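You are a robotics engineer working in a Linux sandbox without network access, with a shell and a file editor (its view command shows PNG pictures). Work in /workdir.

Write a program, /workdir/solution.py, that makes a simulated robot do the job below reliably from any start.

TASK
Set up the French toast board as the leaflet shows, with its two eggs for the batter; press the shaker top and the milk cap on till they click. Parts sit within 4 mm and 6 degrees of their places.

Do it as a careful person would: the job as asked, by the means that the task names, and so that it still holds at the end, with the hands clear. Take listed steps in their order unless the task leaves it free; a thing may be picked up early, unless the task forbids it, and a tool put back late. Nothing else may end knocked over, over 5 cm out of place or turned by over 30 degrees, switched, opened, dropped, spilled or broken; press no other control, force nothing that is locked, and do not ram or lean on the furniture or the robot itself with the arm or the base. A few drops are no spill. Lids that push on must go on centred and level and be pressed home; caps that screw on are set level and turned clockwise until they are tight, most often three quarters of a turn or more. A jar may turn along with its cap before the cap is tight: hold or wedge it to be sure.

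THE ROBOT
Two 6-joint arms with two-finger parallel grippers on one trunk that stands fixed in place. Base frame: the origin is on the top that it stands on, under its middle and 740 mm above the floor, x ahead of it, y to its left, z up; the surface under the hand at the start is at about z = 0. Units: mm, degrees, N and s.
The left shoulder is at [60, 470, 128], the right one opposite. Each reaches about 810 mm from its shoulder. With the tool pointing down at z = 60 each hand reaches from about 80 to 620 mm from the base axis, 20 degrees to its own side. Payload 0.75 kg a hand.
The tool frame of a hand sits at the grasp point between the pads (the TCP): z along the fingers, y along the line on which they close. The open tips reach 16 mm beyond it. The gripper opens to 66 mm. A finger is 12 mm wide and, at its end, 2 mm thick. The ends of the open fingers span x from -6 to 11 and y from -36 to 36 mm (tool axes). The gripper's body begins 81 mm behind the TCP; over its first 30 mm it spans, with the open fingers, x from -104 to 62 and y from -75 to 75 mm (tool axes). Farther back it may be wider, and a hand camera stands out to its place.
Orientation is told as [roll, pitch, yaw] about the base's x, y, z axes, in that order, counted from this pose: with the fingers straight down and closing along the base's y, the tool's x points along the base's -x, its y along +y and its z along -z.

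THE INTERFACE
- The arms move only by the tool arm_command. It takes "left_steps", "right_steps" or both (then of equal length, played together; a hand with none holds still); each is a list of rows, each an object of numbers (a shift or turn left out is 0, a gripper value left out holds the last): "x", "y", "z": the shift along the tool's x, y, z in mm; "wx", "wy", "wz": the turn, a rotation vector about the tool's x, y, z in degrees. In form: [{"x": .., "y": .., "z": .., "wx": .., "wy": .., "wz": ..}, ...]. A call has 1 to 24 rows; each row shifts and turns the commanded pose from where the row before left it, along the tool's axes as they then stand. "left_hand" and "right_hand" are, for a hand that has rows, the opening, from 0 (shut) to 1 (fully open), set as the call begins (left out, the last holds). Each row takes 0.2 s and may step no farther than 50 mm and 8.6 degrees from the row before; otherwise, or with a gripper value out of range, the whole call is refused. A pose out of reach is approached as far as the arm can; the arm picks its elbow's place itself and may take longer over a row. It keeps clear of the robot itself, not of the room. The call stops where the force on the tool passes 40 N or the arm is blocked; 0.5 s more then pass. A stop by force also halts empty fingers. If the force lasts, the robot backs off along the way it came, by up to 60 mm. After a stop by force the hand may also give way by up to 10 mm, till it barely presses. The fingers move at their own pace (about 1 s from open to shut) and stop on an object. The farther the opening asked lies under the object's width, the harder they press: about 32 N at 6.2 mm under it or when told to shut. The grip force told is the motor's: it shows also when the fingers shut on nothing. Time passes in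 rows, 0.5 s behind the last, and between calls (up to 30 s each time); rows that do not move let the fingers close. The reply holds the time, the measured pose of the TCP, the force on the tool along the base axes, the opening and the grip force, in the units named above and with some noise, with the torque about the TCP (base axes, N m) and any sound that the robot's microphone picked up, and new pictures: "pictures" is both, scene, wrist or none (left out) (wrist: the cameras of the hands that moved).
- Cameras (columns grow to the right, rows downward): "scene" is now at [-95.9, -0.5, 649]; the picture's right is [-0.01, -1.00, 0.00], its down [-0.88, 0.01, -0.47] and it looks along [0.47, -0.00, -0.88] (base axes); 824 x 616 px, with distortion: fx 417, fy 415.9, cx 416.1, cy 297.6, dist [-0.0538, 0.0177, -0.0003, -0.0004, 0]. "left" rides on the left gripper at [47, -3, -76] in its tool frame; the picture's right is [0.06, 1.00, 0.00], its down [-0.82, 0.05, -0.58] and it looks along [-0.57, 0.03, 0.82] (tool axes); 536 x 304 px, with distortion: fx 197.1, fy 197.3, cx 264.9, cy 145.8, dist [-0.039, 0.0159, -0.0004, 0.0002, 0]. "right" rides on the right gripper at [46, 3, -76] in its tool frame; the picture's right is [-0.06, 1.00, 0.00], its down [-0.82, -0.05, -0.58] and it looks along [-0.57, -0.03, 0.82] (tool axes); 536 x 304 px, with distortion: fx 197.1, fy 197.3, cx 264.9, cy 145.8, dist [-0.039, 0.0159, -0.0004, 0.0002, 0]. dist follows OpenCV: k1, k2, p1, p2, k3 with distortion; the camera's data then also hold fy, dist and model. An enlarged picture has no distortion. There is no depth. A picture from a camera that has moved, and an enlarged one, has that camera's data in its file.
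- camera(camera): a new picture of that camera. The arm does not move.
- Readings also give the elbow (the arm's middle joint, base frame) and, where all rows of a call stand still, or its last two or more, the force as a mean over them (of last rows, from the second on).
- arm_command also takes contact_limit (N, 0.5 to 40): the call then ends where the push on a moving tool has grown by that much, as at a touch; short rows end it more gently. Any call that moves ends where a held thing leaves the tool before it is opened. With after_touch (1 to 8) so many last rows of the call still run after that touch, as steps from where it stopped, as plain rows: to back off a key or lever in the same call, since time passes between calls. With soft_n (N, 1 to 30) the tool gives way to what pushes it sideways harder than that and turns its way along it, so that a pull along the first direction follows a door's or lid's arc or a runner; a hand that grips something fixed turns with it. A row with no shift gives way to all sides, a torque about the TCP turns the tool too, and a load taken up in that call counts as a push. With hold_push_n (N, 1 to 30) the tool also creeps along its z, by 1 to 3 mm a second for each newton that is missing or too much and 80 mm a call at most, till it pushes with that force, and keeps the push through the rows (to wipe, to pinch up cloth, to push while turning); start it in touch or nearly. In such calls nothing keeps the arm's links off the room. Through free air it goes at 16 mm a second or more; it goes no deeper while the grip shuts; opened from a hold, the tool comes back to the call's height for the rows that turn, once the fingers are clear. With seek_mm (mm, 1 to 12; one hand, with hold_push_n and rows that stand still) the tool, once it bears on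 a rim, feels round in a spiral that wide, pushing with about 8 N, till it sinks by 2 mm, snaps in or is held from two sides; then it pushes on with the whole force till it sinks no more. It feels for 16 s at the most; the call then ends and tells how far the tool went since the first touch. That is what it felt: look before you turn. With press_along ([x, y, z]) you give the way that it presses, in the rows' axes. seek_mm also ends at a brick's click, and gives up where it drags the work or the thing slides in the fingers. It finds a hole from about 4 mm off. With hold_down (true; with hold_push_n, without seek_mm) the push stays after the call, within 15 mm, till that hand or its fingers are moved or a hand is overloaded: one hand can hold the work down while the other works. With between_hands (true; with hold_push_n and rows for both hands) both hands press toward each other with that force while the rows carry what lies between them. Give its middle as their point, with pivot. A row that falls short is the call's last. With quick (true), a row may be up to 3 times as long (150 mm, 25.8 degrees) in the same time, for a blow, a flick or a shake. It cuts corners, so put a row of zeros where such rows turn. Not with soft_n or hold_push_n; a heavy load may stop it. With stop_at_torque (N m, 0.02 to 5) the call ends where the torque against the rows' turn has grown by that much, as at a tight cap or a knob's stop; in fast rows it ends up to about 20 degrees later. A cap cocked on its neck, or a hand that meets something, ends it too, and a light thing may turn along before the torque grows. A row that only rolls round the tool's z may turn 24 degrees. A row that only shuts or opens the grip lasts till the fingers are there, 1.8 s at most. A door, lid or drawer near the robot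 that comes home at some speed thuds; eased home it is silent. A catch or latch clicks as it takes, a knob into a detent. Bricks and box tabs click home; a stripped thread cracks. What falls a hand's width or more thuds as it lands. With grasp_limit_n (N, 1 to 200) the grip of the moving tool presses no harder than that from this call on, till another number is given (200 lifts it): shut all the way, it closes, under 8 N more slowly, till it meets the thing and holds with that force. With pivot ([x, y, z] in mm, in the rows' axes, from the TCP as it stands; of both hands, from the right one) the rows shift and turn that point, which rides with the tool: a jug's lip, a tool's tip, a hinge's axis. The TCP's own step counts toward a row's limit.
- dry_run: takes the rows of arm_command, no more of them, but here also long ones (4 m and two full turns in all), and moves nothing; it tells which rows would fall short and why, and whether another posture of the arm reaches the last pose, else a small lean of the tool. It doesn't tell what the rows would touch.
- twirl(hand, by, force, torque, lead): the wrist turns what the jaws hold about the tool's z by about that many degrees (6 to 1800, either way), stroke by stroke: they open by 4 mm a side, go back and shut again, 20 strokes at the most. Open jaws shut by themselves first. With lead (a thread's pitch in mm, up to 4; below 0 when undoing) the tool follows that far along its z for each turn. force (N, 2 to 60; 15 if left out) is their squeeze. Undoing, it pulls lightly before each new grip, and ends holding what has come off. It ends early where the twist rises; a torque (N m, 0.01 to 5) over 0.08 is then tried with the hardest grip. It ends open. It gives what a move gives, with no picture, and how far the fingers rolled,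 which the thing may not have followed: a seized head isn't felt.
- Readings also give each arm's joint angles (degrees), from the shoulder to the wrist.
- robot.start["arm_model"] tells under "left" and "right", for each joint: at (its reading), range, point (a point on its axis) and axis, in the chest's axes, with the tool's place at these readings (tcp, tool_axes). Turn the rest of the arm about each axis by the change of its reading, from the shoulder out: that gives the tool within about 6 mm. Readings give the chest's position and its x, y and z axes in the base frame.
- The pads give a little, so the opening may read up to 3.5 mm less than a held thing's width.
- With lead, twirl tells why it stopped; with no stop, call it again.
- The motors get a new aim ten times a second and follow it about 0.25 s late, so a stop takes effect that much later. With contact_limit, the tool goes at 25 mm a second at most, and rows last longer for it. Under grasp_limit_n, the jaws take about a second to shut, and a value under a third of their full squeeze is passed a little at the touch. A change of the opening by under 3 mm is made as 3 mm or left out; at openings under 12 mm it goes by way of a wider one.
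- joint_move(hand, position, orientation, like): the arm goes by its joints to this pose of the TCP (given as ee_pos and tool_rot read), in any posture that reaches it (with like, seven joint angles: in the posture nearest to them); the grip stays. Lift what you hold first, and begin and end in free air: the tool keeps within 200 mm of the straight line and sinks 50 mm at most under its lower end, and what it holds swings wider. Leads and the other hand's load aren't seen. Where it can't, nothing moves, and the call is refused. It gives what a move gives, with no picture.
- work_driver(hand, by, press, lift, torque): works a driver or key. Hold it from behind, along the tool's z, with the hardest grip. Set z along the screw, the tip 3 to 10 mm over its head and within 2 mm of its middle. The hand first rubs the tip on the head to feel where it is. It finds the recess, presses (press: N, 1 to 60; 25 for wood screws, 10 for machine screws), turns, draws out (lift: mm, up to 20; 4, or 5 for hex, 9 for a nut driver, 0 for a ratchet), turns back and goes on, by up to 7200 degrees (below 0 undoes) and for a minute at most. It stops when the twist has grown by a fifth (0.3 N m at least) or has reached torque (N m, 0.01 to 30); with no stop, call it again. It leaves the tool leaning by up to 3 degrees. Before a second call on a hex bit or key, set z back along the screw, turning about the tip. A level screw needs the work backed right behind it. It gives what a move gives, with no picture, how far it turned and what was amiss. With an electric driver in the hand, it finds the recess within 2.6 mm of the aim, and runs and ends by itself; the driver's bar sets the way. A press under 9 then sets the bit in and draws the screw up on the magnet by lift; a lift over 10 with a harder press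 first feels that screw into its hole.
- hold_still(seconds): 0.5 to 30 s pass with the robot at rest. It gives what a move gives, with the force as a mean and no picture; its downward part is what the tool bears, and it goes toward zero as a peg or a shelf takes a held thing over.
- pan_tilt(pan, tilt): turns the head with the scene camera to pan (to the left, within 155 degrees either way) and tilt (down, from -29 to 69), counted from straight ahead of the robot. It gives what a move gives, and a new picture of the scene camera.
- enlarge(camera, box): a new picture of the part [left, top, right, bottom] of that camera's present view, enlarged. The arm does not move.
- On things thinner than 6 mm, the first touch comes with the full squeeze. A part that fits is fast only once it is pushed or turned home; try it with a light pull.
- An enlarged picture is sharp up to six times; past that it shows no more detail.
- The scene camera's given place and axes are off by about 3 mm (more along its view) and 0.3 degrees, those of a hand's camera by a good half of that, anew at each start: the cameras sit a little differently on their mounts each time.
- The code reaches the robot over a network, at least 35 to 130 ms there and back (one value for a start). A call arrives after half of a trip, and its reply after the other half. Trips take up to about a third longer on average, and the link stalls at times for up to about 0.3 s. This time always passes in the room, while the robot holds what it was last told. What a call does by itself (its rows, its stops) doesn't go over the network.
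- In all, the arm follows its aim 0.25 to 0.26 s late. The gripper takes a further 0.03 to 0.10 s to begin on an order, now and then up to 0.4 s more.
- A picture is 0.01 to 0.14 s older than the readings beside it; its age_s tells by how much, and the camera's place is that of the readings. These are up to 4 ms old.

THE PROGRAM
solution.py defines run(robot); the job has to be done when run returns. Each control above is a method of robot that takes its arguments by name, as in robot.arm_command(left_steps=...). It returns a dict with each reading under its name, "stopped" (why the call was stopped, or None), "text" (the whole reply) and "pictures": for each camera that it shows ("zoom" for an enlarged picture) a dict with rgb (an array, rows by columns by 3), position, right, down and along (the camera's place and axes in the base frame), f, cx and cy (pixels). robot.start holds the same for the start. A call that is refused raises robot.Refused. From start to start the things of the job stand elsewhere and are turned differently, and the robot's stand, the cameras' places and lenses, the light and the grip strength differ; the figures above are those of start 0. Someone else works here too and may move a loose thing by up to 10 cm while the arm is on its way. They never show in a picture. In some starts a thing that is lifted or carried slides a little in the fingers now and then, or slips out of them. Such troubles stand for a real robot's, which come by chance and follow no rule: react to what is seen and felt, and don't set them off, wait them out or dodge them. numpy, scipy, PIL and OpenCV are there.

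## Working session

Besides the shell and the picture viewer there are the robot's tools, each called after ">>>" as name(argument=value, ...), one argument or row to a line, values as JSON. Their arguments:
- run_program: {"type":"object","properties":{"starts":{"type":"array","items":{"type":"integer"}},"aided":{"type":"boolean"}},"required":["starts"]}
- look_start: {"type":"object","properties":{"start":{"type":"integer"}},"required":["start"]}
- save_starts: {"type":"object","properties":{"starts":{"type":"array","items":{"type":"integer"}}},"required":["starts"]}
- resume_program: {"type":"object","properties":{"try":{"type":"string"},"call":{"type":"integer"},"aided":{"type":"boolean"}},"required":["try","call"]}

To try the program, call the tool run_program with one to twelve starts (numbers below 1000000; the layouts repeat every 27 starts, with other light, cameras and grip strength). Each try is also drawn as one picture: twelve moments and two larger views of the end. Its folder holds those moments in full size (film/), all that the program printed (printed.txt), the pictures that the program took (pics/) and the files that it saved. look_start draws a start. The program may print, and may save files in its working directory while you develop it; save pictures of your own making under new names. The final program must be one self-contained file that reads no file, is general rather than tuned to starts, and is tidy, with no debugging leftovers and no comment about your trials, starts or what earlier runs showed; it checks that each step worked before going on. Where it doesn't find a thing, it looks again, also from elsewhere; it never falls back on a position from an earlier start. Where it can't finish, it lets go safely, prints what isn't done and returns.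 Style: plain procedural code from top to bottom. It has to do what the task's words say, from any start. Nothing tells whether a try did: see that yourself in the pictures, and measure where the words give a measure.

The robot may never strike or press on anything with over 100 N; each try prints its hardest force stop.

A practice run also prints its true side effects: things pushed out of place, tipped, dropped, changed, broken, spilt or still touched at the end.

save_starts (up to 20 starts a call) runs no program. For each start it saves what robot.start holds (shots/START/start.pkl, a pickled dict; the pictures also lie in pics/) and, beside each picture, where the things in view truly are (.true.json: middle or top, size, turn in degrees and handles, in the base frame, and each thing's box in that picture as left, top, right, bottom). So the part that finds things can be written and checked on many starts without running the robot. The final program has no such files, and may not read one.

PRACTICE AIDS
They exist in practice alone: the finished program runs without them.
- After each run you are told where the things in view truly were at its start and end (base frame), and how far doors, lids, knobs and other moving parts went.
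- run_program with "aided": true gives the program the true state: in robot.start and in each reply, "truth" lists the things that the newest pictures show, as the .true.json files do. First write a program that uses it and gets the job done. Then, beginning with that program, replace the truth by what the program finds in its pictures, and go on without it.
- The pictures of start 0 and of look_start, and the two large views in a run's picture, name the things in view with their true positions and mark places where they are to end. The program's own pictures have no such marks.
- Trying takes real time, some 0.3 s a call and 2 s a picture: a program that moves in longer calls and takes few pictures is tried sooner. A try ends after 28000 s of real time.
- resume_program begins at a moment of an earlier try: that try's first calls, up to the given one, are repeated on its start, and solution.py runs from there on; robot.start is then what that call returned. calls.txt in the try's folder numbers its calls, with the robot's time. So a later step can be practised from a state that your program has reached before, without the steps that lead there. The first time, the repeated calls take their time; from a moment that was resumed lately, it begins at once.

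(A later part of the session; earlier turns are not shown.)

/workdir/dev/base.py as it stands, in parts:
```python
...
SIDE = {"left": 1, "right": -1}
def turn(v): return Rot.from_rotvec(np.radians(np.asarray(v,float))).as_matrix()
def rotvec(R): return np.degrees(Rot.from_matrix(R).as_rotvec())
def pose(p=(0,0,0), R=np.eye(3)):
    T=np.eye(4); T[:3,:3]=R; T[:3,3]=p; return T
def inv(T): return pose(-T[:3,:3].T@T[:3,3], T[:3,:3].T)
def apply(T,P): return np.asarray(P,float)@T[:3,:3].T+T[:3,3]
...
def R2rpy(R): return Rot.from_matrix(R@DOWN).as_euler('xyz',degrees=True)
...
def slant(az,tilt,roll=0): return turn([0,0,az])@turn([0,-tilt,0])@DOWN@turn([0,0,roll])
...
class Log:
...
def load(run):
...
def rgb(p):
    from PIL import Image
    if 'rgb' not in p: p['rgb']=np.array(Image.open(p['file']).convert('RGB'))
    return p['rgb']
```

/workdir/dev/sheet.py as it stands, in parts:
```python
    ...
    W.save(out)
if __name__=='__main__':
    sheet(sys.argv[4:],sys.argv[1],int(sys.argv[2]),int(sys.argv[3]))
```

View /workdir/dev/a.png

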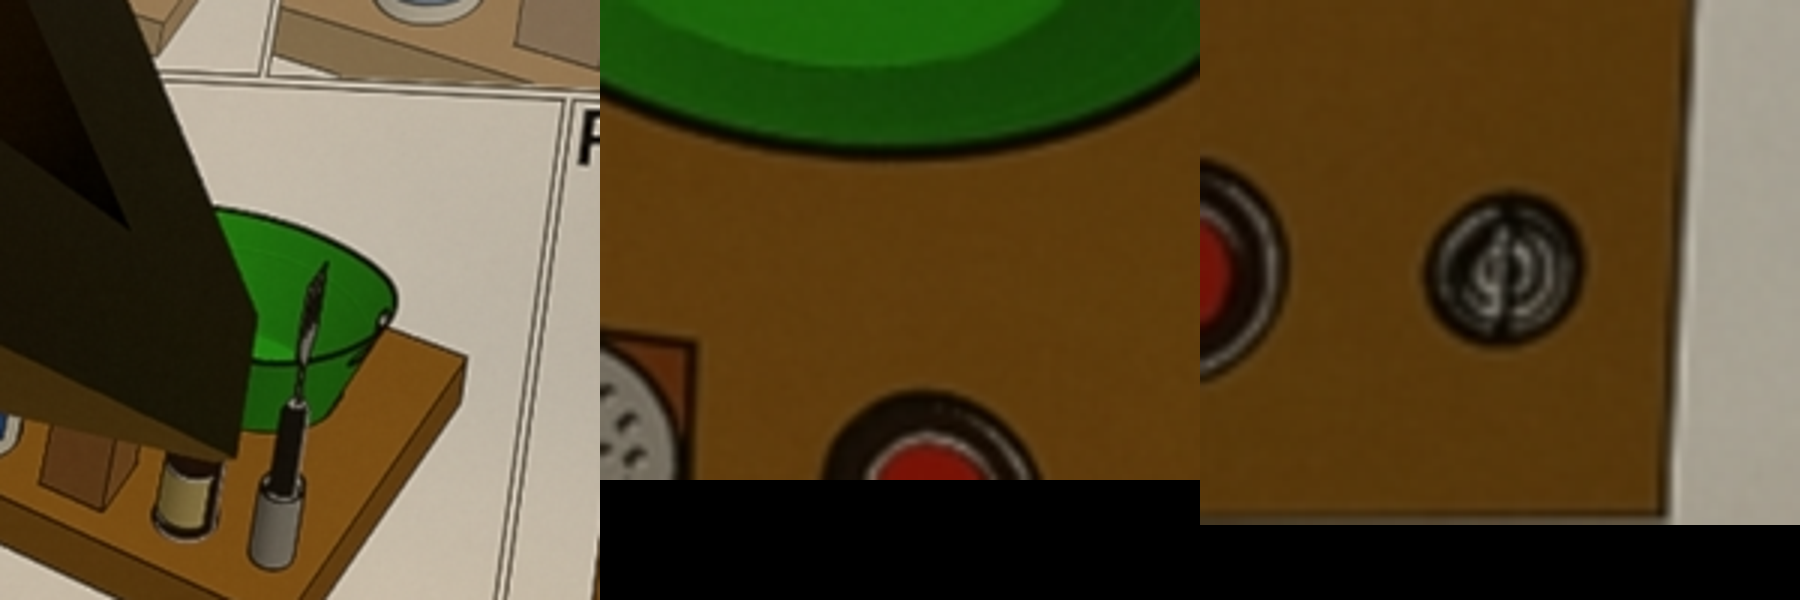

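View /workdir/dev/b.png

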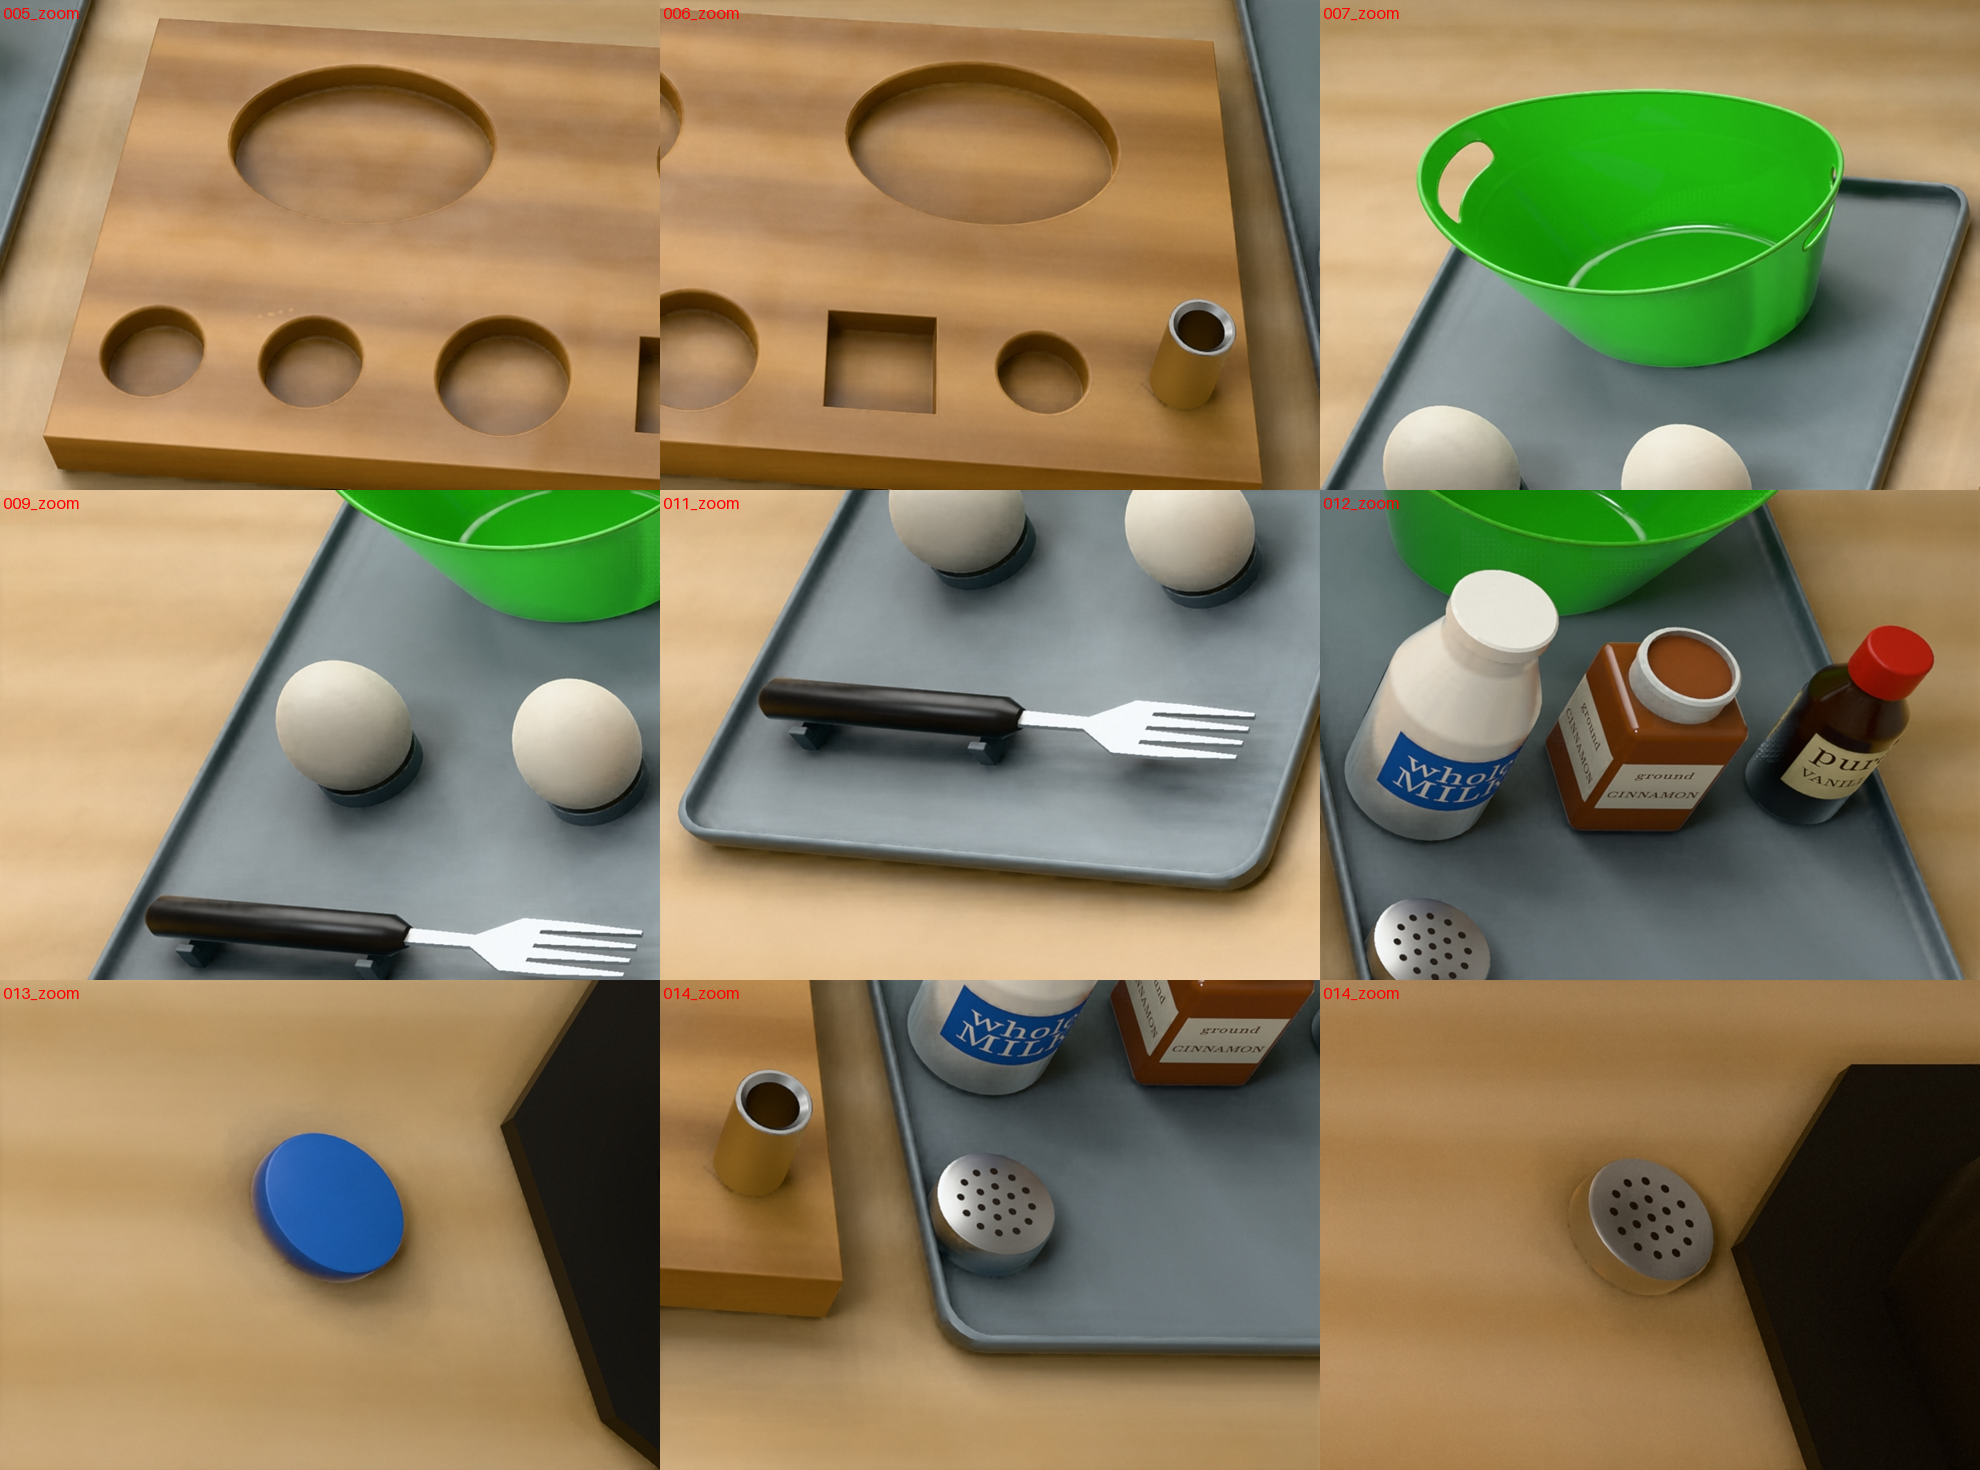

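```bash
cd /workdir; cat >> dev/base.py <<'EOF'
LIMITS = np.array([[-175, 175], [-104, 70], [2, 178], [-175, 175], [-105, 126], [-175, 175]], float)
def ik(h,T):
    s=SIDE[h]
    w=T[:3,3]-199.7*T[:3,2]-[60,470*s,128]
    r=np.hypot(w[0],w[1]); d=np.linalg.norm(w)
    if d>605: return None
    az=np.degrees(np.arctan2(w[1],w[0]))
    bend=np.degrees(np.arccos(np.clip((d*d-305.85**2-300**2)/(2*305.85*300),-1,1)))
    up=np.degrees(np.arctan2(r,w[2])-np.arctan2(300*np.sin(np.radians(bend)),305.85+300*np.cos(np.radians(bend))))
    q1=up-11.23; q2=bend+11.23
    R=(turn([0,0,az])@turn([0,q1+q2,0])).T@T[:3,:3]
    a,b,c=Rot.from_matrix(R).as_euler('ZYZ',degrees=True)
    return np.array([-s*az,q1,q2,-s*a,b,-s*c])
EOF
cat > solution.py <<'EOF'
import sys; sys.path.insert(0,'/workdir/dev')
from base import *
def run(robot):
    robot=Log(robot)
    th={}
    for t in robot.start['truth']: th.setdefault(t['name'],[]).append(t)
    def go(h,p,R):
        q=ik(h,pose(p,R))
        try: return robot.joint_move(hand=h,position=list(map(float,p)),orientation=list(R2rpy(R)),like=list(np.insert(q,2,0)))
        except robot.Refused as e: print('refused',h,p,e)
    park={'left':[200,560,260],'right':[250,-480,300]}
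    for h in SIDE: go(h,park[h],slant(0,0))
    r=robot.pan_tilt(pan=0,tilt=55); cam=r['pictures']['scene']
    def px(cam,p):
        d=np.array(p,float)-cam['position']
        x,y=d@cam['right']/(d@cam['along']),d@cam['down']/(d@cam['along'])
        r2=x*x+y*y; k=1+cam['dist'][0]*r2+cam['dist'][1]*r2*r2
        return cam['cx']+cam['f']*x*k, cam['cy']+cam['f']*y*k
    def zoom(c,cam,p,w):
        u,v=px(cam,p); H,W=cam['rgb'].shape[:2]; hh=w*H/W
        u=np.clip(u,w/2,W-w/2); v=np.clip(v,hh/2,H-hh/2)
        return robot.enlarge(camera=c,box=[int(u-w/2),int(v-hh/2),int(u+w/2),int(v+hh/2)])
    b=th['station board'][0]; B=pose(b['centre'],turn([0,0,b['yaw']]))
    zoom('scene',cam,b['centre'],340)
    for x in (-100,100): zoom('scene',cam,apply(B,[x,0,-14]),180)
    for n in ['egg tray','milk and spice tray']: zoom('scene',cam,th[n][0]['centre'],260)
    rng=np.random.default_rng(1)
    for h in SIDE:
        n=0; last=None
        while n<26:
            tilt=rng.choice([0,0,0,20,40]); az=rng.uniform(-180,180) if tilt==0 else -SIDE[h]*rng.uniform(0,110); roll=0 if tilt==0 else rng.choice([0,180,180,90,-90])
            R=slant(az,tilt,roll)
            look=R@np.array([-0.3,0,0.95]); tgt=apply(B,[rng.uniform(-150,150),rng.uniform(-80,80),-14])
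            if look[2]>-0.6: continue
            c=tgt-look/-look[2]*rng.uniform(190,300); p=c-R@[47,0,-76]
            q=ik(h,pose(p,R))
            if q is None or p[2]<130 or p[0]>430 or p[0]<170 or q[2]<32 or (q<LIMITS[:,0]+8).any() or (q>LIMITS[:,1]-8).any() or abs(q[3])>80: continue
            if go(h,p,R) is None: continue
            robot.hold_still(seconds=0.5)
            robot.camera(camera=h); n+=1
        go(h,park[h],slant(0,0))
EOF
```

```text
(no output)
```

>>> run_program(
  starts=[9,0,7,18],
  aided=true,
)

```text
start 9: the program ran to its end; ended at 205 s after 166 calls; force stops 0; side effects: none; picture: runs/006_start9/film.png
truly, at the start (base frame, mm): station board middle [342.0, -10.0, 36.0], turned -94.0 degrees; dipping tub middle [466.0, 332.0, 42.0], turned -95.0 degrees; dipping tub middle [447.0, -345.0, 42.0], turned -90.0 degrees; white egg middle [358.0, 387.0, 32.0], turned -95.0 degrees; white egg middle [350.0, 298.0, 32.0], turned -95.0 degrees; small milk bottle middle [329.0, -276.0, 59.0], turned -90.0 degrees; square cinnamon shaker middle [329.0, -350.0, 44.0], turned -90.0 degrees; vanilla bottle middle [328.0, -418.0, 49.0], turned -90.0 degrees; beating fork middle [275.0, 349.0, 18.0], turned 175.0 degrees; milk bottle cap middle [76.0, -302.0, 6.0], turned 109.0 degrees; shaker top middle [253.0, -262.0, 12.0], turned -129.0 degrees; french toast board leaflet middle [637.0, -6.0, 133.0], turned -89.0 degrees; milk and spice tray middle [359.0, -345.0, 6.0], turned -90.0 degrees; egg tray middle [379.0, 340.0, 8.0], turned -95.0 degrees
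truly, at the end (base frame, mm): station board middle [342.0, -10.0, 36.0], turned -94.0 degrees; dipping tub middle [466.0, 332.0, 42.0], turned -95.0 degrees; dipping tub middle [447.0, -345.0, 42.0], turned -90.0 degrees; white egg middle [358.0, 387.0, 32.0], turned -95.0 degrees; white egg middle [350.0, 298.0, 32.0], turned -95.0 degrees; small milk bottle middle [329.0, -276.0, 59.0], turned -90.0 degrees; square cinnamon shaker middle [329.0, -350.0, 44.0], turned -90.0 degrees; vanilla bottle middle [328.0, -418.0, 49.0], turned -90.0 degrees; beating fork middle [275.0, 349.0, 18.0], turned 175.0 degrees; milk bottle cap middle [76.0, -302.0, 6.0], turned 109.0 degrees; shaker top middle [253.0, -262.0, 12.0], turned -129.0 degrees; yellow napkin middle [136.0, 749.0, 24.0], its own corners [[103.0, 779.0, 1.0], [124.0, 631.0, 5.0], [165.0, 775.0, 59.0], [144.0, 873.0, -11.0]], 22% lying open; milk and spice tray middle [359.0, -345.0, 6.0], turned -90.0 degrees; egg tray middle [379.0, 340.0, 8.0], turned -95.0 degrees

start 0: the program ran to its end; ended at 204 s after 166 calls; force stops 0; side effects: none; picture: runs/006_start0/film.png
truly, at the start (base frame, mm): station board middle [298.0, 48.0, 36.0], turned -172.0 degrees; dipping tub middle [453.0, 385.0, 42.0], turned -74.0 degrees; dipping tub middle [478.0, -365.0, 42.0], turned -84.0 degrees; white egg middle [332.0, 398.0, 32.0], turned -74.0 degrees; white egg middle [357.0, 312.0, 32.0], turned -74.0 degrees; small milk bottle middle [353.0, -310.0, 59.0], turned -84.0 degrees; square cinnamon shaker middle [361.0, -383.0, 44.0], turned -84.0 degrees; vanilla bottle middle [368.0, -451.0, 49.0], turned -84.0 degrees; beating fork middle [268.0, 334.0, 18.0], turned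 -164.0 degrees; milk bottle cap middle [284.0, -321.0, 10.0], turned 138.0 degrees; shaker top middle [108.0, -337.0, 8.0], turned -129.0 degrees; milk and spice tray middle [390.0, -374.0, 6.0], turned -84.0 degrees; french toast board leaflet middle [630.0, -10.0, 133.0], turned -90.0 degrees; egg tray middle [369.0, 362.0, 8.0], turned -74.0 degrees
truly, at the end (base frame, mm): station board middle [298.0, 48.0, 36.0], turned -172.0 degrees; dipping tub middle [453.0, 385.0, 42.0], turned -74.0 degrees; dipping tub middle [478.0, -365.0, 42.0], turned -84.0 degrees; white egg middle [332.0, 398.0, 32.0], turned -74.0 degrees; white egg middle [357.0, 312.0, 32.0], turned -74.0 degrees; small milk bottle middle [353.0, -310.0, 59.0], turned -84.0 degrees; square cinnamon shaker middle [361.0, -383.0, 44.0], turned -84.0 degrees; vanilla bottle middle [368.0, -451.0, 49.0], turned -84.0 degrees; beating fork middle [268.0, 334.0, 18.0], turned -164.0 degrees; milk bottle cap middle [284.0, -321.0, 10.0], turned 138.0 degrees; shaker top middle [108.0, -337.0, 8.0], turned -129.0 degrees; yellow napkin middle [136.0, 749.0, 24.0], its own corners [[103.0, 779.0, 1.0], [124.0, 631.0, 5.0], [165.0, 775.0, 59.0], [144.0, 873.0, -11.0]], 22% lying open; milk and spice tray middle [390.0, -374.0, 6.0], turned -84.0 degrees; egg tray middle [369.0, 362.0, 8.0], turned -74.0 degrees

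start 7: the program ran to its end; ended at 202 s after 166 calls; force stops 0; side effects: none; picture: runs/006_start7/film.png
truly, at the start (base frame, mm): station board middle [282.0, 6.0, 36.0], turned -4.0 degrees; dipping tub middle [470.0, 355.0, 42.0], turned -87.0 degrees; dipping tub middle [460.0, -376.0, 42.0], turned -92.0 degrees; white egg middle [355.0, 394.0, 32.0], turned -87.0 degrees; white egg middle [360.0, 304.0, 32.0], turned -87.0 degrees; small milk bottle middle [344.0, -305.0, 59.0], turned -92.0 degrees; square cinnamon shaker middle [341.0, -378.0, 44.0], turned -92.0 degrees; vanilla bottle middle [340.0, -446.0, 49.0], turned -92.0 degrees; beating fork middle [279.0, 345.0, 18.0], turned -177.0 degrees; milk bottle cap middle [268.0, -345.0, 10.0], turned 164.0 degrees; shaker top middle [157.0, -293.0, 8.0], turned -158.0 degrees; milk and spice tray middle [372.0, -373.0, 6.0], turned -92.0 degrees; french toast board leaflet middle [628.0, -2.0, 133.0], turned -88.0 degrees; egg tray middle [383.0, 350.0, 8.0], turned -87.0 degrees
truly, at the end (base frame, mm): station board middle [282.0, 6.0, 36.0], turned -4.0 degrees; dipping tub middle [470.0, 355.0, 42.0], turned -87.0 degrees; dipping tub middle [460.0, -376.0, 42.0], turned -92.0 degrees; white egg middle [355.0, 394.0, 32.0], turned -87.0 degrees; white egg middle [360.0, 304.0, 32.0], turned -87.0 degrees; small milk bottle middle [344.0, -305.0, 59.0], turned -92.0 degrees; square cinnamon shaker middle [341.0, -378.0, 44.0], turned -92.0 degrees; vanilla bottle middle [340.0, -446.0, 49.0], turned -92.0 degrees; beating fork middle [279.0, 345.0, 18.0], turned -177.0 degrees; milk bottle cap middle [268.0, -345.0, 10.0], turned 164.0 degrees; shaker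 top middle [157.0, -293.0, 8.0], turned -158.0 degrees; yellow napkin middle [136.0, 749.0, 24.0], its own corners [[103.0, 779.0, 1.0], [124.0, 631.0, 5.0], [165.0, 775.0, 59.0], [144.0, 873.0, -11.0]], 22% lying open; milk and spice tray middle [372.0, -373.0, 6.0], turned -92.0 degrees; egg tray middle [383.0, 350.0, 8.0], turned -87.0 degrees

start 18: the program ran to its end; ended at 203 s after 166 calls; force stops 0; side effects: none; picture: runs/006_start18/film.png
truly, at the start (base frame, mm): station board middle [217.0, 86.0, 36.0], turned 96.0 degrees; dipping tub middle [417.0, 479.0, 42.0], turned -86.0 degrees; dipping tub middle [443.0, -271.0, 42.0], turned -84.0 degrees; white egg middle [301.0, 515.0, 32.0], turned -86.0 degrees; white egg middle [308.0, 426.0, 32.0], turned -86.0 degrees; small milk bottle middle [318.0, -216.0, 59.0], turned -84.0 degrees; square cinnamon shaker middle [326.0, -290.0, 44.0], turned -84.0 degrees; vanilla bottle middle [333.0, -357.0, 49.0], turned -84.0 degrees; beating fork middle [225.0, 464.0, 18.0], turned -176.0 degrees; milk bottle cap middle [134.0, -314.0, 6.0], turned -117.0 degrees; shaker top middle [91.0, -187.0, 8.0], turned -54.0 degrees; milk and spice tray middle [355.0, -281.0, 6.0], turned -84.0 degrees; french toast board leaflet middle [585.0, 79.0, 133.0], turned -88.0 degrees; egg tray middle [329.0, 473.0, 8.0], turned -86.0 degrees
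truly, at the end (base frame, mm): station board middle [217.0, 86.0, 36.0], turned 96.0 degrees; dipping tub middle [417.0, 479.0, 42.0], turned -86.0 degrees; dipping tub middle [443.0, -271.0, 42.0], turned -84.0 degrees; white egg middle [301.0, 515.0, 32.0], turned -86.0 degrees; white egg middle [308.0, 426.0, 32.0], turned -86.0 degrees; small milk bottle middle [318.0, -216.0, 59.0], turned -84.0 degrees; square cinnamon shaker middle [326.0, -290.0, 44.0], turned -84.0 degrees; vanilla bottle middle [333.0, -357.0, 49.0], turned -84.0 degrees; beating fork middle [225.0, 464.0, 18.0], turned -176.0 degrees; milk bottle cap middle [134.0, -314.0, 6.0], turned -117.0 degrees; shaker top middle [91.0, -187.0, 8.0], turned -54.0 degrees; egg tray middle [329.0, 473.0, 8.0], turned -86.0 degrees; milk and spice tray middle [355.0, -281.0, 6.0], turned -84.0 degrees; yellow napkin middle [86.0, 849.0, 24.0], its own corners [[53.0, 879.0, 1.0], [74.0, 731.0, 5.0], [115.0, 875.0, 59.0], [94.0, 973.0, -11.0]], 22% lying open
```

```bash
cd /workdir; cat > dev/rect.py <<'EOF'
from base import *
def cam_pose(p): 
    R=np.array([p['right'],p['down'],p['along']]).T
    u,_,vt=np.linalg.svd(R); return pose(p['position'],u@vt)
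def proj(p,Pc):
    x=Pc[...,0]/Pc[...,2]; y=Pc[...,1]/Pc[...,2]
    if 'dist' in p:
        k1,k2,p1,p2,k3=p['dist']; r2=x*x+y*y; k=1+k1*r2+k2*r2*r2
        x,y=x*k+2*p1*x*y+p2*(r2+2*x*x), y*k+p1*(r2+2*y*y)+2*p2*x*y
    return np.stack([p['cx']+p['f']*x,p['cy']+p.get('fy',p['f'])*y],-1)
def rectify(p,T,xs,ys,C=None):
    X,Y=np.meshgrid(xs,ys); P=np.stack([X,Y,0*X],-1)
    uv=proj(p,apply(inv(cam_pose(p) if C is None else C)@T,P)).astype(np.float32)
    return cv2.remap(rgb(p),uv[...,0],uv[...,1],cv2.INTER_CUBIC)
def truth(r):
    th={}
    for t in r['truth']: th.setdefault(t['name'],[]).append(t)
    return th
def tpose(t,z=None): return pose([t['centre'][0],t['centre'][1],t['foot_top_z'][0] if z is None else z],turn([0,0,t['yaw']]))
EOF
cd dev; python3 - <<'EOF'
from rect import *
from PIL import Image
L=load('/workdir/runs/006_start9')
b=truth(L[0][3])['station board'][0]
p=L[4][3]['pictures']['zoom']
xs=np.arange(-210,210,0.25); ys=np.arange(120,-120,-0.25)
im=rectify(p,tpose(b,24),xs,ys).copy()
for x in range(-200,201,20): cv2.line(im,(int((x+210)*4),0),(int((x+210)*4),959),(0,0,255) if x%100 else (255,0,0),1)
for y in range(-110,111,20): cv2.line(im,(0,int((120-y)*4)),(1679,int((120-y)*4)),(0,0,255),1)
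Image.fromarray(im).resize((1260,720)).save('a.png')
EOF
```

```text
(no output)
```

View /workdir/dev/a.png

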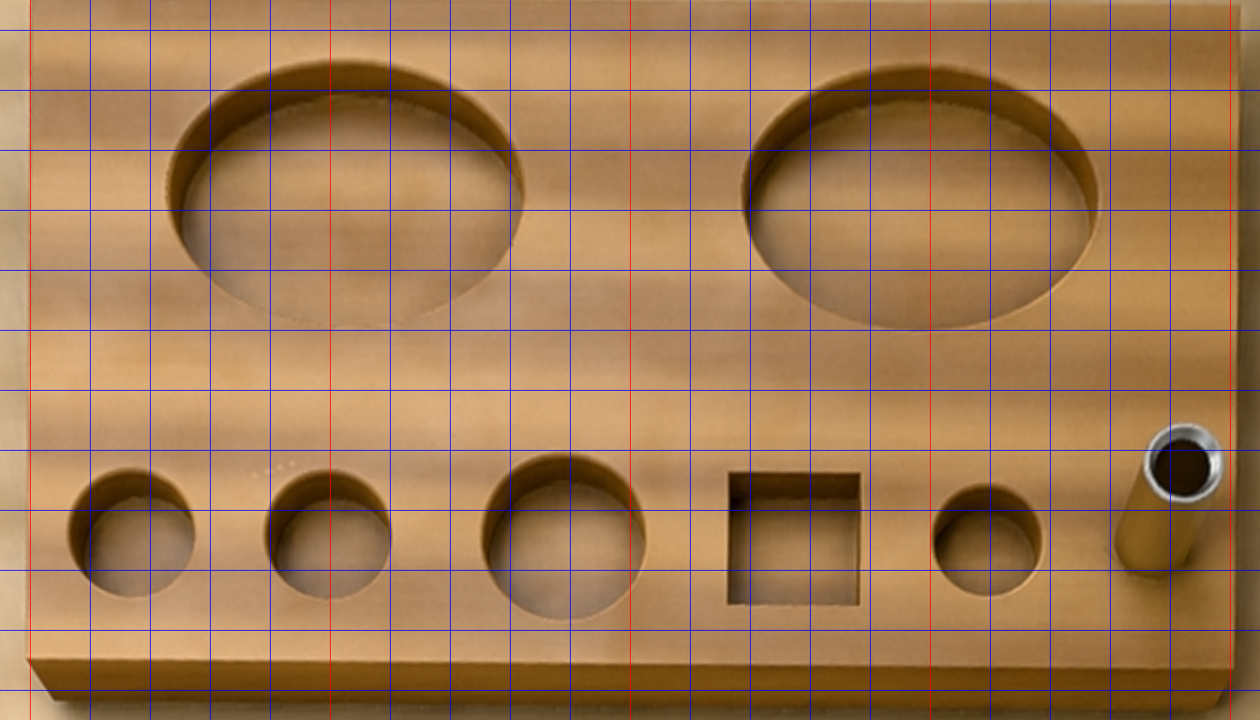

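```bash
cd /workdir/dev; cat > vis.py <<'EOF'
from base import *
from rect import truth, tpose
from scipy.spatial import ConvexHull
def unit(v): return v/np.maximum(np.linalg.norm(v,axis=-1,keepdims=True),1e-9)
def ring(a,z,b=None,at=(0,0),n=72):
    t=np.arange(n)*2*np.pi/n
    return np.stack([at[0]+a*np.cos(t),at[1]+(b or a)*np.sin(t),z+0*t],1)
def rectangle(a,b,z,at=(0,0),r=0.0):
    t=np.linspace(0,np.pi/2,7 if r else 1)
    c=np.stack([a-r+r*np.cos(t),b-r+r*np.sin(t)],1)
    xy=np.vstack([c,(c*[-1,1])[::-1],-c,(c*[1,-1])[::-1]])+at
    return np.column_stack([xy,np.full(len(xy),float(z))])
def lathe(*profile,at=(0,0)): return np.vstack([ring(r,z,at=at) for r,z in profile])
def planes(P):
    eq=ConvexHull(P).equations
    return eq[np.unique(np.round(eq*[5,5,5,0]),axis=0,return_index=True)[1]] if len(eq)>200 else eq
def shape(round=(),lines=(),blocks=()):
    return dict(round=list(round),lines=list(lines),planes=[planes(P) for P in list(round)+list(blocks)],
                balls=[(P.mean(0),np.linalg.norm(P-P.mean(0),axis=1).max()) for P in list(round)+list(blocks)])
def make_view(p):
    R=np.array([p['right'],p['down'],p['along']]).T
    img=np.log(cv2.GaussianBlur(rgb(p).astype(np.float32),(0,0),0.8)+25)
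    return dict(T=pose(p['position'],Rot.from_matrix(R).as_matrix()),rgb=rgb(p),img=img,f=np.array([p['f'],p.get('fy',p['f'])]),c=np.array([p['cx'],p['cy']]),
                dist=np.array(p.get('dist',np.zeros(5))),size=np.array(img.shape[1::-1]))
def project(v,P):
    Q=(np.asarray(P,float)-v['T'][:3,3])@v['T'][:3,:3]
    xy=np.clip(Q[...,:2]/np.maximum(Q[...,2:],1e-3),-3,3)
    k1,k2,p1,p2,_=v['dist']; r2=(xy**2).sum(-1,keepdims=True)
    xy=xy*(1+k1*r2+k2*r2*r2+2*(xy@[p2,p1])[...,None])+r2*[p2,p1]
    return xy*v['f']+v['c']
def inside(v,uv,m=3): return ((uv>m)&(uv<v['size']-1-m)).all(-1)
def hidden(P,eye,bodies,skin=0.5):
    out=np.zeros(len(P),bool)
    for sh,T in bodies:
        Ti=inv(T); Q=apply(Ti,P); e=apply(Ti,eye); d=unit(Q-e)
        for eq,(c,r) in zip(sh['planes'],sh['balls']):
            near=np.flatnonzero((np.linalg.norm(np.cross(c-e,d),axis=1)<r)&~out)
            a=Q[near]@eq[:,:3].T+eq[:,3]+skin; b=eq[:,:3]@e+eq[:,3]+skin
            t=a/np.where(np.abs(a-b)<1e-9,1e-9,a-b)
            lo=np.where(a>b,t,0).max(1,initial=0); hi=np.where(a<=b,t,1).min(1,initial=1)
            out[near]=lo<hi
    return out
def edge_points(v,bodies,others=(),step=5):
    eye=v['T'][:3,3]; A=[];B=[];I=[]
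    for k,(sh,T) in enumerate(bodies):
        loops=[apply(T,l) for l in sh['lines']]
        for P in sh['round']:
            P=apply(T,P); ax=unit(P.mean(0)-eye); u=unit(np.cross(ax,[0.3,0.5,0.8])); 
            xy=(P-eye)@np.array([u,np.cross(ax,u)]).T/np.maximum((P-eye)@ax,1)[:,None]
            loops.append(P[cv2.convexHull((xy*1000).astype(np.float32),returnPoints=False)[:,0]])
        for j,l in enumerate(loops):
            A.append(l);B.append(np.roll(l,-1,0));I.append(np.full(len(l),k*100+j))
    A,B,I=np.vstack(A),np.vstack(B),np.concatenate(I)
    n=np.ceil(np.linalg.norm(B-A,axis=1)/2+1e-6).astype(int); k=np.repeat(np.arange(len(A)),n)
    D=(B-A)[k]/n[k,None]; P=A[k]+D*(np.arange(len(k))-np.repeat(np.cumsum(n)-n,n))[:,None]; I=I[k]
    a,b=project(v,P),project(v,P+D)
    length=np.linalg.norm(b-a,axis=1)*(inside(v,a,0)|inside(v,b,0))*((P-eye)@v['T'][:3,2]>20)
    run=np.cumsum(length); s=np.arange(step/2,run[-1],step); k=np.searchsorted(run,s)
    P=P[k]+D[k]*(1-(run[k]-s)/length[k])[:,None]; t=unit(b-a)[k]; I=I[k]
    keep=inside(v,project(v,P))&~hidden(P,eye,list(bodies)+list(others))
    return P[keep],t[keep,::-1]*[1,-1],I[keep]
def sample(img,uv):
    m=uv.reshape(-1,uv.shape[-2],2).astype(np.float32)
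    return cv2.remap(img,m,None,cv2.INTER_LINEAR,borderMode=cv2.BORDER_REPLICATE).reshape(uv.shape[:-1]+img.shape[2:])
def edge_offsets(v,uv,n,reach):
    s=np.arange(-reach-1.5,reach+1.6,0.5); t=n[:,::-1]*[1,-1]
    grid=uv[:,None,None]+s[None,None,:,None]*n[:,None,None]+np.arange(-2,3)[None,:,None,None]*t[:,None,None]
    prof=sample(v['img'],grid).mean(1)
    g=np.linalg.norm(prof[:,2:]-prof[:,:-2],axis=2); s=s[2:-2]
    a,b,c=g[:,:-2],g[:,1:-1],g[:,2:]
    worth=(b>=a)*(b>c)*np.sqrt(b)*np.exp(-0.5*(s/reach*1.5)**2)
    k=worth.argmax(1); i=np.arange(len(k)); a,b,c=a[i,k],b[i,k],c[i,k]
    return s[k]+0.25*(a-c)/np.minimum(a-2*b+c,-1e-9), b*(worth[i,k]>0)
def edge_field(v,blur):
    if 'field' not in v:
        g=(cv2.Sobel(v['img'],-1,1,0)+1j*cv2.Sobel(v['img'],-1,0,1))/8
        z=(g*g).sum(2)/((np.abs(g)**2).sum(2)+0.04**2)
        v['field']=np.dstack([z.real,z.imag]).astype(np.float32)
    return cv2.GaussianBlur(v['field'],(0,0),blur)
def motion(d,pivot):
    R=turn(d[3:]); return pose(pivot-R@pivot+d[:3],R)
def jacobian(v,P,pivot):
    uv=project(v,P)
    return uv,np.stack([(project(v,apply(motion(d,pivot),P))-uv)*100 for d in np.eye(6)/100],-1)
def moved(X,bodies): return [(sh,X@T) for sh,T in bodies]
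def search(v,bodies,others,pivot,L,seed=0):
    """L: 6xk, prior = L @ N(0,I)."""
    P,n,_=edge_points(v,bodies,others)
    if len(P)<10: return np.zeros(L.shape[1])
    k=np.linspace(0,len(P)-1,min(len(P),200)).astype(int); P,n=P[k],n[k]
    n2=np.stack([n[:,0]**2-n[:,1]**2,2*n[:,0]*n[:,1]],1)
    uv,J=jacobian(v,P,pivot); J=J@L
    spread=np.sqrt((J**2).sum(2).mean())
    w,V=np.linalg.eigh(np.einsum('nai,naj->ij',J,J)/len(P))
    rng=np.random.default_rng(seed); Z=rng.normal(size=(6000,L.shape[1]))*1.3; Z[0]=0
    blur=max(spread/5,1.0)
    while True:
        F=edge_field(v,blur)
        for rep in range(3):
            score=(sample(F,uv+np.einsum('nai,mi->mna',J,Z))*n2).sum(2).mean(1)*np.exp(-0.01*(Z**2).sum(1))
            best=Z[np.argsort(-score)[:60]]
            Z=np.vstack([best,np.repeat(best,20,0)+(rng.normal(size=(1200,len(w)))*np.minimum(0.5*blur/np.sqrt(np.abs(w)+1e-9),0.4))@V.T])
        if blur<=1.5: return best[0]
        blur/=1.7
def fit(v,bodies,others,pivot,L,coarse=True):
    z=search(v,bodies,others,pivot,L) if coarse else np.zeros(L.shape[1])
    for reach in (6,4,3,2,2):
        X=motion(L@z,pivot)
        P,n,I=edge_points(v,moved(X,bodies),others)
        if len(P)<10: return None
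        uv,J=jacobian(v,P,apply(X,pivot)); J=np.einsum('na,nai->ni',n,J)@L
        r,g=edge_offsets(v,uv,n,reach); w0=g**2/(g**2+0.04**2)
        dz=np.zeros(len(z))
        for it in range(4):
            w=w0/(1+((r-J@dz)/(reach/4))**2)**2*0.25
            H=J.T@(J*w[:,None])+np.eye(len(z))
            dz=np.linalg.solve(H,J.T@(w*r)-z)
        z=z+dz
    res=r-J@dz; good=(np.abs(res)<1)&(g>0.025)
    return dict(X=motion(L@z,pivot),z=z,d=L@z,cov=L@np.linalg.inv(H)@L.T,share=good.mean(),count=good.sum(),P=P,n=n,I=I,res=res,g=g,good=good,uv=uv+n*r[:,None])
def draw(v,bodies,others=(),f=None,scale=1):
    im=cv2.resize(v['rgb'],None,fx=scale,fy=scale,interpolation=cv2.INTER_CUBIC)
    P,n,I=edge_points(v,bodies,others,step=6)
    if len(P):
        r,g=edge_offsets(v,project(v,P),n,2)
        for (u,w),ok in zip((project(v,P)+0.5)*scale-0.5,(np.abs(r)<1)&(g>0.025)): cv2.circle(im,(int(u*16),int(w*16)),14,(0,255,255) if ok else (255,0,255),-1,cv2.LINE_AA,4)
    return im
def save(ims,out='/workdir/dev/a.png',cols=3,w=None):
    from PIL import Image
    if w: ims=[cv2.resize(i,(w,int(i.shape[0]*w/i.shape[1])),interpolation=cv2.INTER_AREA) for i in ims]
    h=max(i.shape[0] for i in ims); w=max(i.shape[1] for i in ims); rows=(len(ims)+cols-1)//cols
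    W=np.zeros((rows*h,min(cols,len(ims))*w,3),np.uint8)
    for k,i in enumerate(ims): W[k//cols*h:k//cols*h+i.shape[0],k%cols*w:k%cols*w+i.shape[1]]=i
    Image.fromarray(W).save(out)
EOF
cat > fitboard.py <<'EOF'
from vis import *
from scipy.optimize import least_squares
D=dict(H=30,ox=95,oy=45,oa=59,ob=44,ry=-68,e1=-166,e2=-100,er=21.3,mx=-22,mr=27.5,sx=54,sh=22,vx=118,vr=18.5,tx=173,tr=12.5,tz=72,dep=14)
def board(D):
    H=D['H']; y=D['ry']
    lines=[rectangle(200,110,H)]+[ring(D['oa'],H,D['ob'],(s*D['ox'],D['oy'])) for s in (-1,1)]+[ring(D['er'],H,at=(D[e],y)) for e in ('e1','e2')]
    lines+=[ring(D['mr'],H,at=(D['mx'],y)),rectangle(D['sh'],D['sh'],H,(D['sx'],y)),ring(D['vr'],H,at=(D['vx'],y)),ring(D['tr'],D['tz'],at=(D['tx'],y)),rectangle(200,110,0)]
    return shape(lines=lines,blocks=[np.vstack([rectangle(200,110,H),rectangle(200,110,0)]),lathe((D['tr'],H),(D['tr'],D['tz']),at=(D['tx'],y))])
if __name__=='__main__':
    views=[]
    for s in (9,0,7,18):
        L=load(f'/workdir/runs/006_start{s}'); B=tpose(truth(L[0][3])['station board'][0])
        for k in (4,5,6): views.append([make_view(L[k][3]['pictures']['zoom']),B])
    keys=[k for k in D if k not in('dep',)]
    for it in range(4):
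        sh=board(D); Hs=np.zeros((len(keys),)*2); bs=np.zeros(len(keys)); ims=[]
        for vb in views:
            v,B=vb; Lp=np.diag([5,5,5,.4,.4,.6]) if it==0 else np.diag([5,5,5,1,1,1])
            f=fit(v,[(sh,B)],[],B[:3,3],Lp,coarse=it==0); vb[1]=B=f['X']@B
            P,n,I=edge_points(v,[(sh,B)]); uv,J=jacobian(v,P,B[:3,3]); J=np.einsum('na,nai->ni',n,J)
            r,g=edge_offsets(v,uv,n,4 if it<2 else 2); w=g**2/(g**2+.04**2)/(1+(r/(1.5 if it<2 else .7))**2)
            Pl=apply(inv(B),P); K=[]
            for k in keys:
                s2=board({**D,k:D[k]+0.01}); dP=np.zeros_like(P)
                for j,(l0,l1) in enumerate(zip(sh['lines'],s2['lines'])):
                    m=I==j
                    if m.any():
                        A=np.linalg.lstsq(np.c_[l0[:,:2],np.ones(len(l0))],l1-l0,rcond=None)[0]; dP[m]=np.c_[Pl[m,:2],np.ones(m.sum())]@A
                K.append(((project(v,apply(B,Pl+dP))-uv)*n).sum(1)*100)
            K=np.array(K).T
            Hj=np.linalg.inv(J.T@(J*w[:,None])+np.diag(1/np.array([5,5,5,1,1,1.])**2)); C=K.T@(J*w[:,None])
            Hs+=K.T@(K*w[:,None])-C@Hj@C.T; bs+=K.T@(w*r)-C@Hj@(J.T@(w*r))
            ims.append(draw(v,[(sh,B)]))
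        d=np.linalg.solve(Hs+np.eye(len(keys))*.1,bs)
        for k,x in zip(keys,d): D[k]+=x
        print({k:round(float(x),2) for k,x in D.items()})
    for v,B in views: print(B[:3,3],rotvec(B[:3,:3]@turn([0,0,-np.degrees(np.arctan2(B[1,0],B[0,0]))])),np.degrees(np.arctan2(B[1,0],B[0,0])).round(2))
    save([ims[i] for i in (2,4,7,10)],cols=2)
EOF
time python3 fitboard.py
```

```text
{'H': 29.32, 'ox': 94.92, 'oy': 44.97, 'oa': 59.03, 'ob': 43.81, 'ry': -68.06, 'e1': -165.51, 'e2': -100.07, 'er': 21.08, 'mx': -22.11, 'mr': 27.38, 'sx': 54.02, 'sh': 21.9, 'vx': 118.0, 'vr': 18.24, 'tx': 172.57, 'tr': 12.27, 'tz': 71.26, 'dep': 14.0}
{'H': 28.29, 'ox': 94.86, 'oy': 44.93, 'oa': 59.01, 'ob': 43.71, 'ry': -68.1, 'e1': -165.15, 'e2': -100.06, 'er': 20.97, 'mx': -22.11, 'mr': 27.34, 'sx': 54.04, 'sh': 21.89, 'vx': 118.0, 'vr': 18.16, 'tx': 172.32, 'tr': 12.26, 'tz': 70.21, 'dep': 14.0}
{'H': 27.99, 'ox': 94.83, 'oy': 44.93, 'oa': 59.01, 'ob': 43.67, 'ry': -68.11, 'e1': -165.06, 'e2': -100.06, 'er': 20.95, 'mx': -22.08, 'mr': 27.34, 'sx': 54.08, 'sh': 21.88, 'vx': 118.0, 'vr': 18.13, 'tx': 172.28, 'tr': 12.27, 'tz': 69.92, 'dep': 14.0}
{'H': 27.83, 'ox': 94.81, 'oy': 44.93, 'oa': 59.02, 'ob': 43.64, 'ry': -68.12, 'e1': -165.02, 'e2': -100.06, 'er': 20.94, 'mx': -22.09, 'mr': 27.34, 'sx': 54.09, 'sh': 21.88, 'vx': 117.99, 'vr': 18.13, 'tx': 172.27, 'tr': 12.28, 'tz': 69.76, 'dep': 14.0}
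[348.07 -11.24   0.68] [0.06 0.03 0.  ] -94.45
[348.91 -11.03  -0.55] [ 0.   -0.12 -0.  ] -94.47
[348.22 -11.53   0.39] [0.02 0.02 0.  ] -94.48
[296.05  52.91   5.77] [ 0.36 -0.03  0.  ] -171.68
[295.88  52.86   5.67] [ 0.27 -0.04  0.  ] -171.71
[295.91  52.9    5.5 ] [ 0.35 -0.01  0.  ] -171.67
[282.14   6.89  -3.36] [ 0.21  0.02 -0.  ] -3.91
[281.89   6.84  -3.33] [ 0.12  0.04 -0.  ] -3.93
[282.09   6.88  -3.19] [ 0.42  0.1  -0.  ] -3.9
[214.45  87.95   3.92] [0.21 0.12 0.  ] 96.33
[213.94  88.02   4.51] [-0.05  0.32 -0.  ] 96.24
[214.46  88.2    3.4 ] [0.17 0.14 0.  ] 96.3
real	0m6.094s
user	0m6.078s
sys	0m0.339s
```

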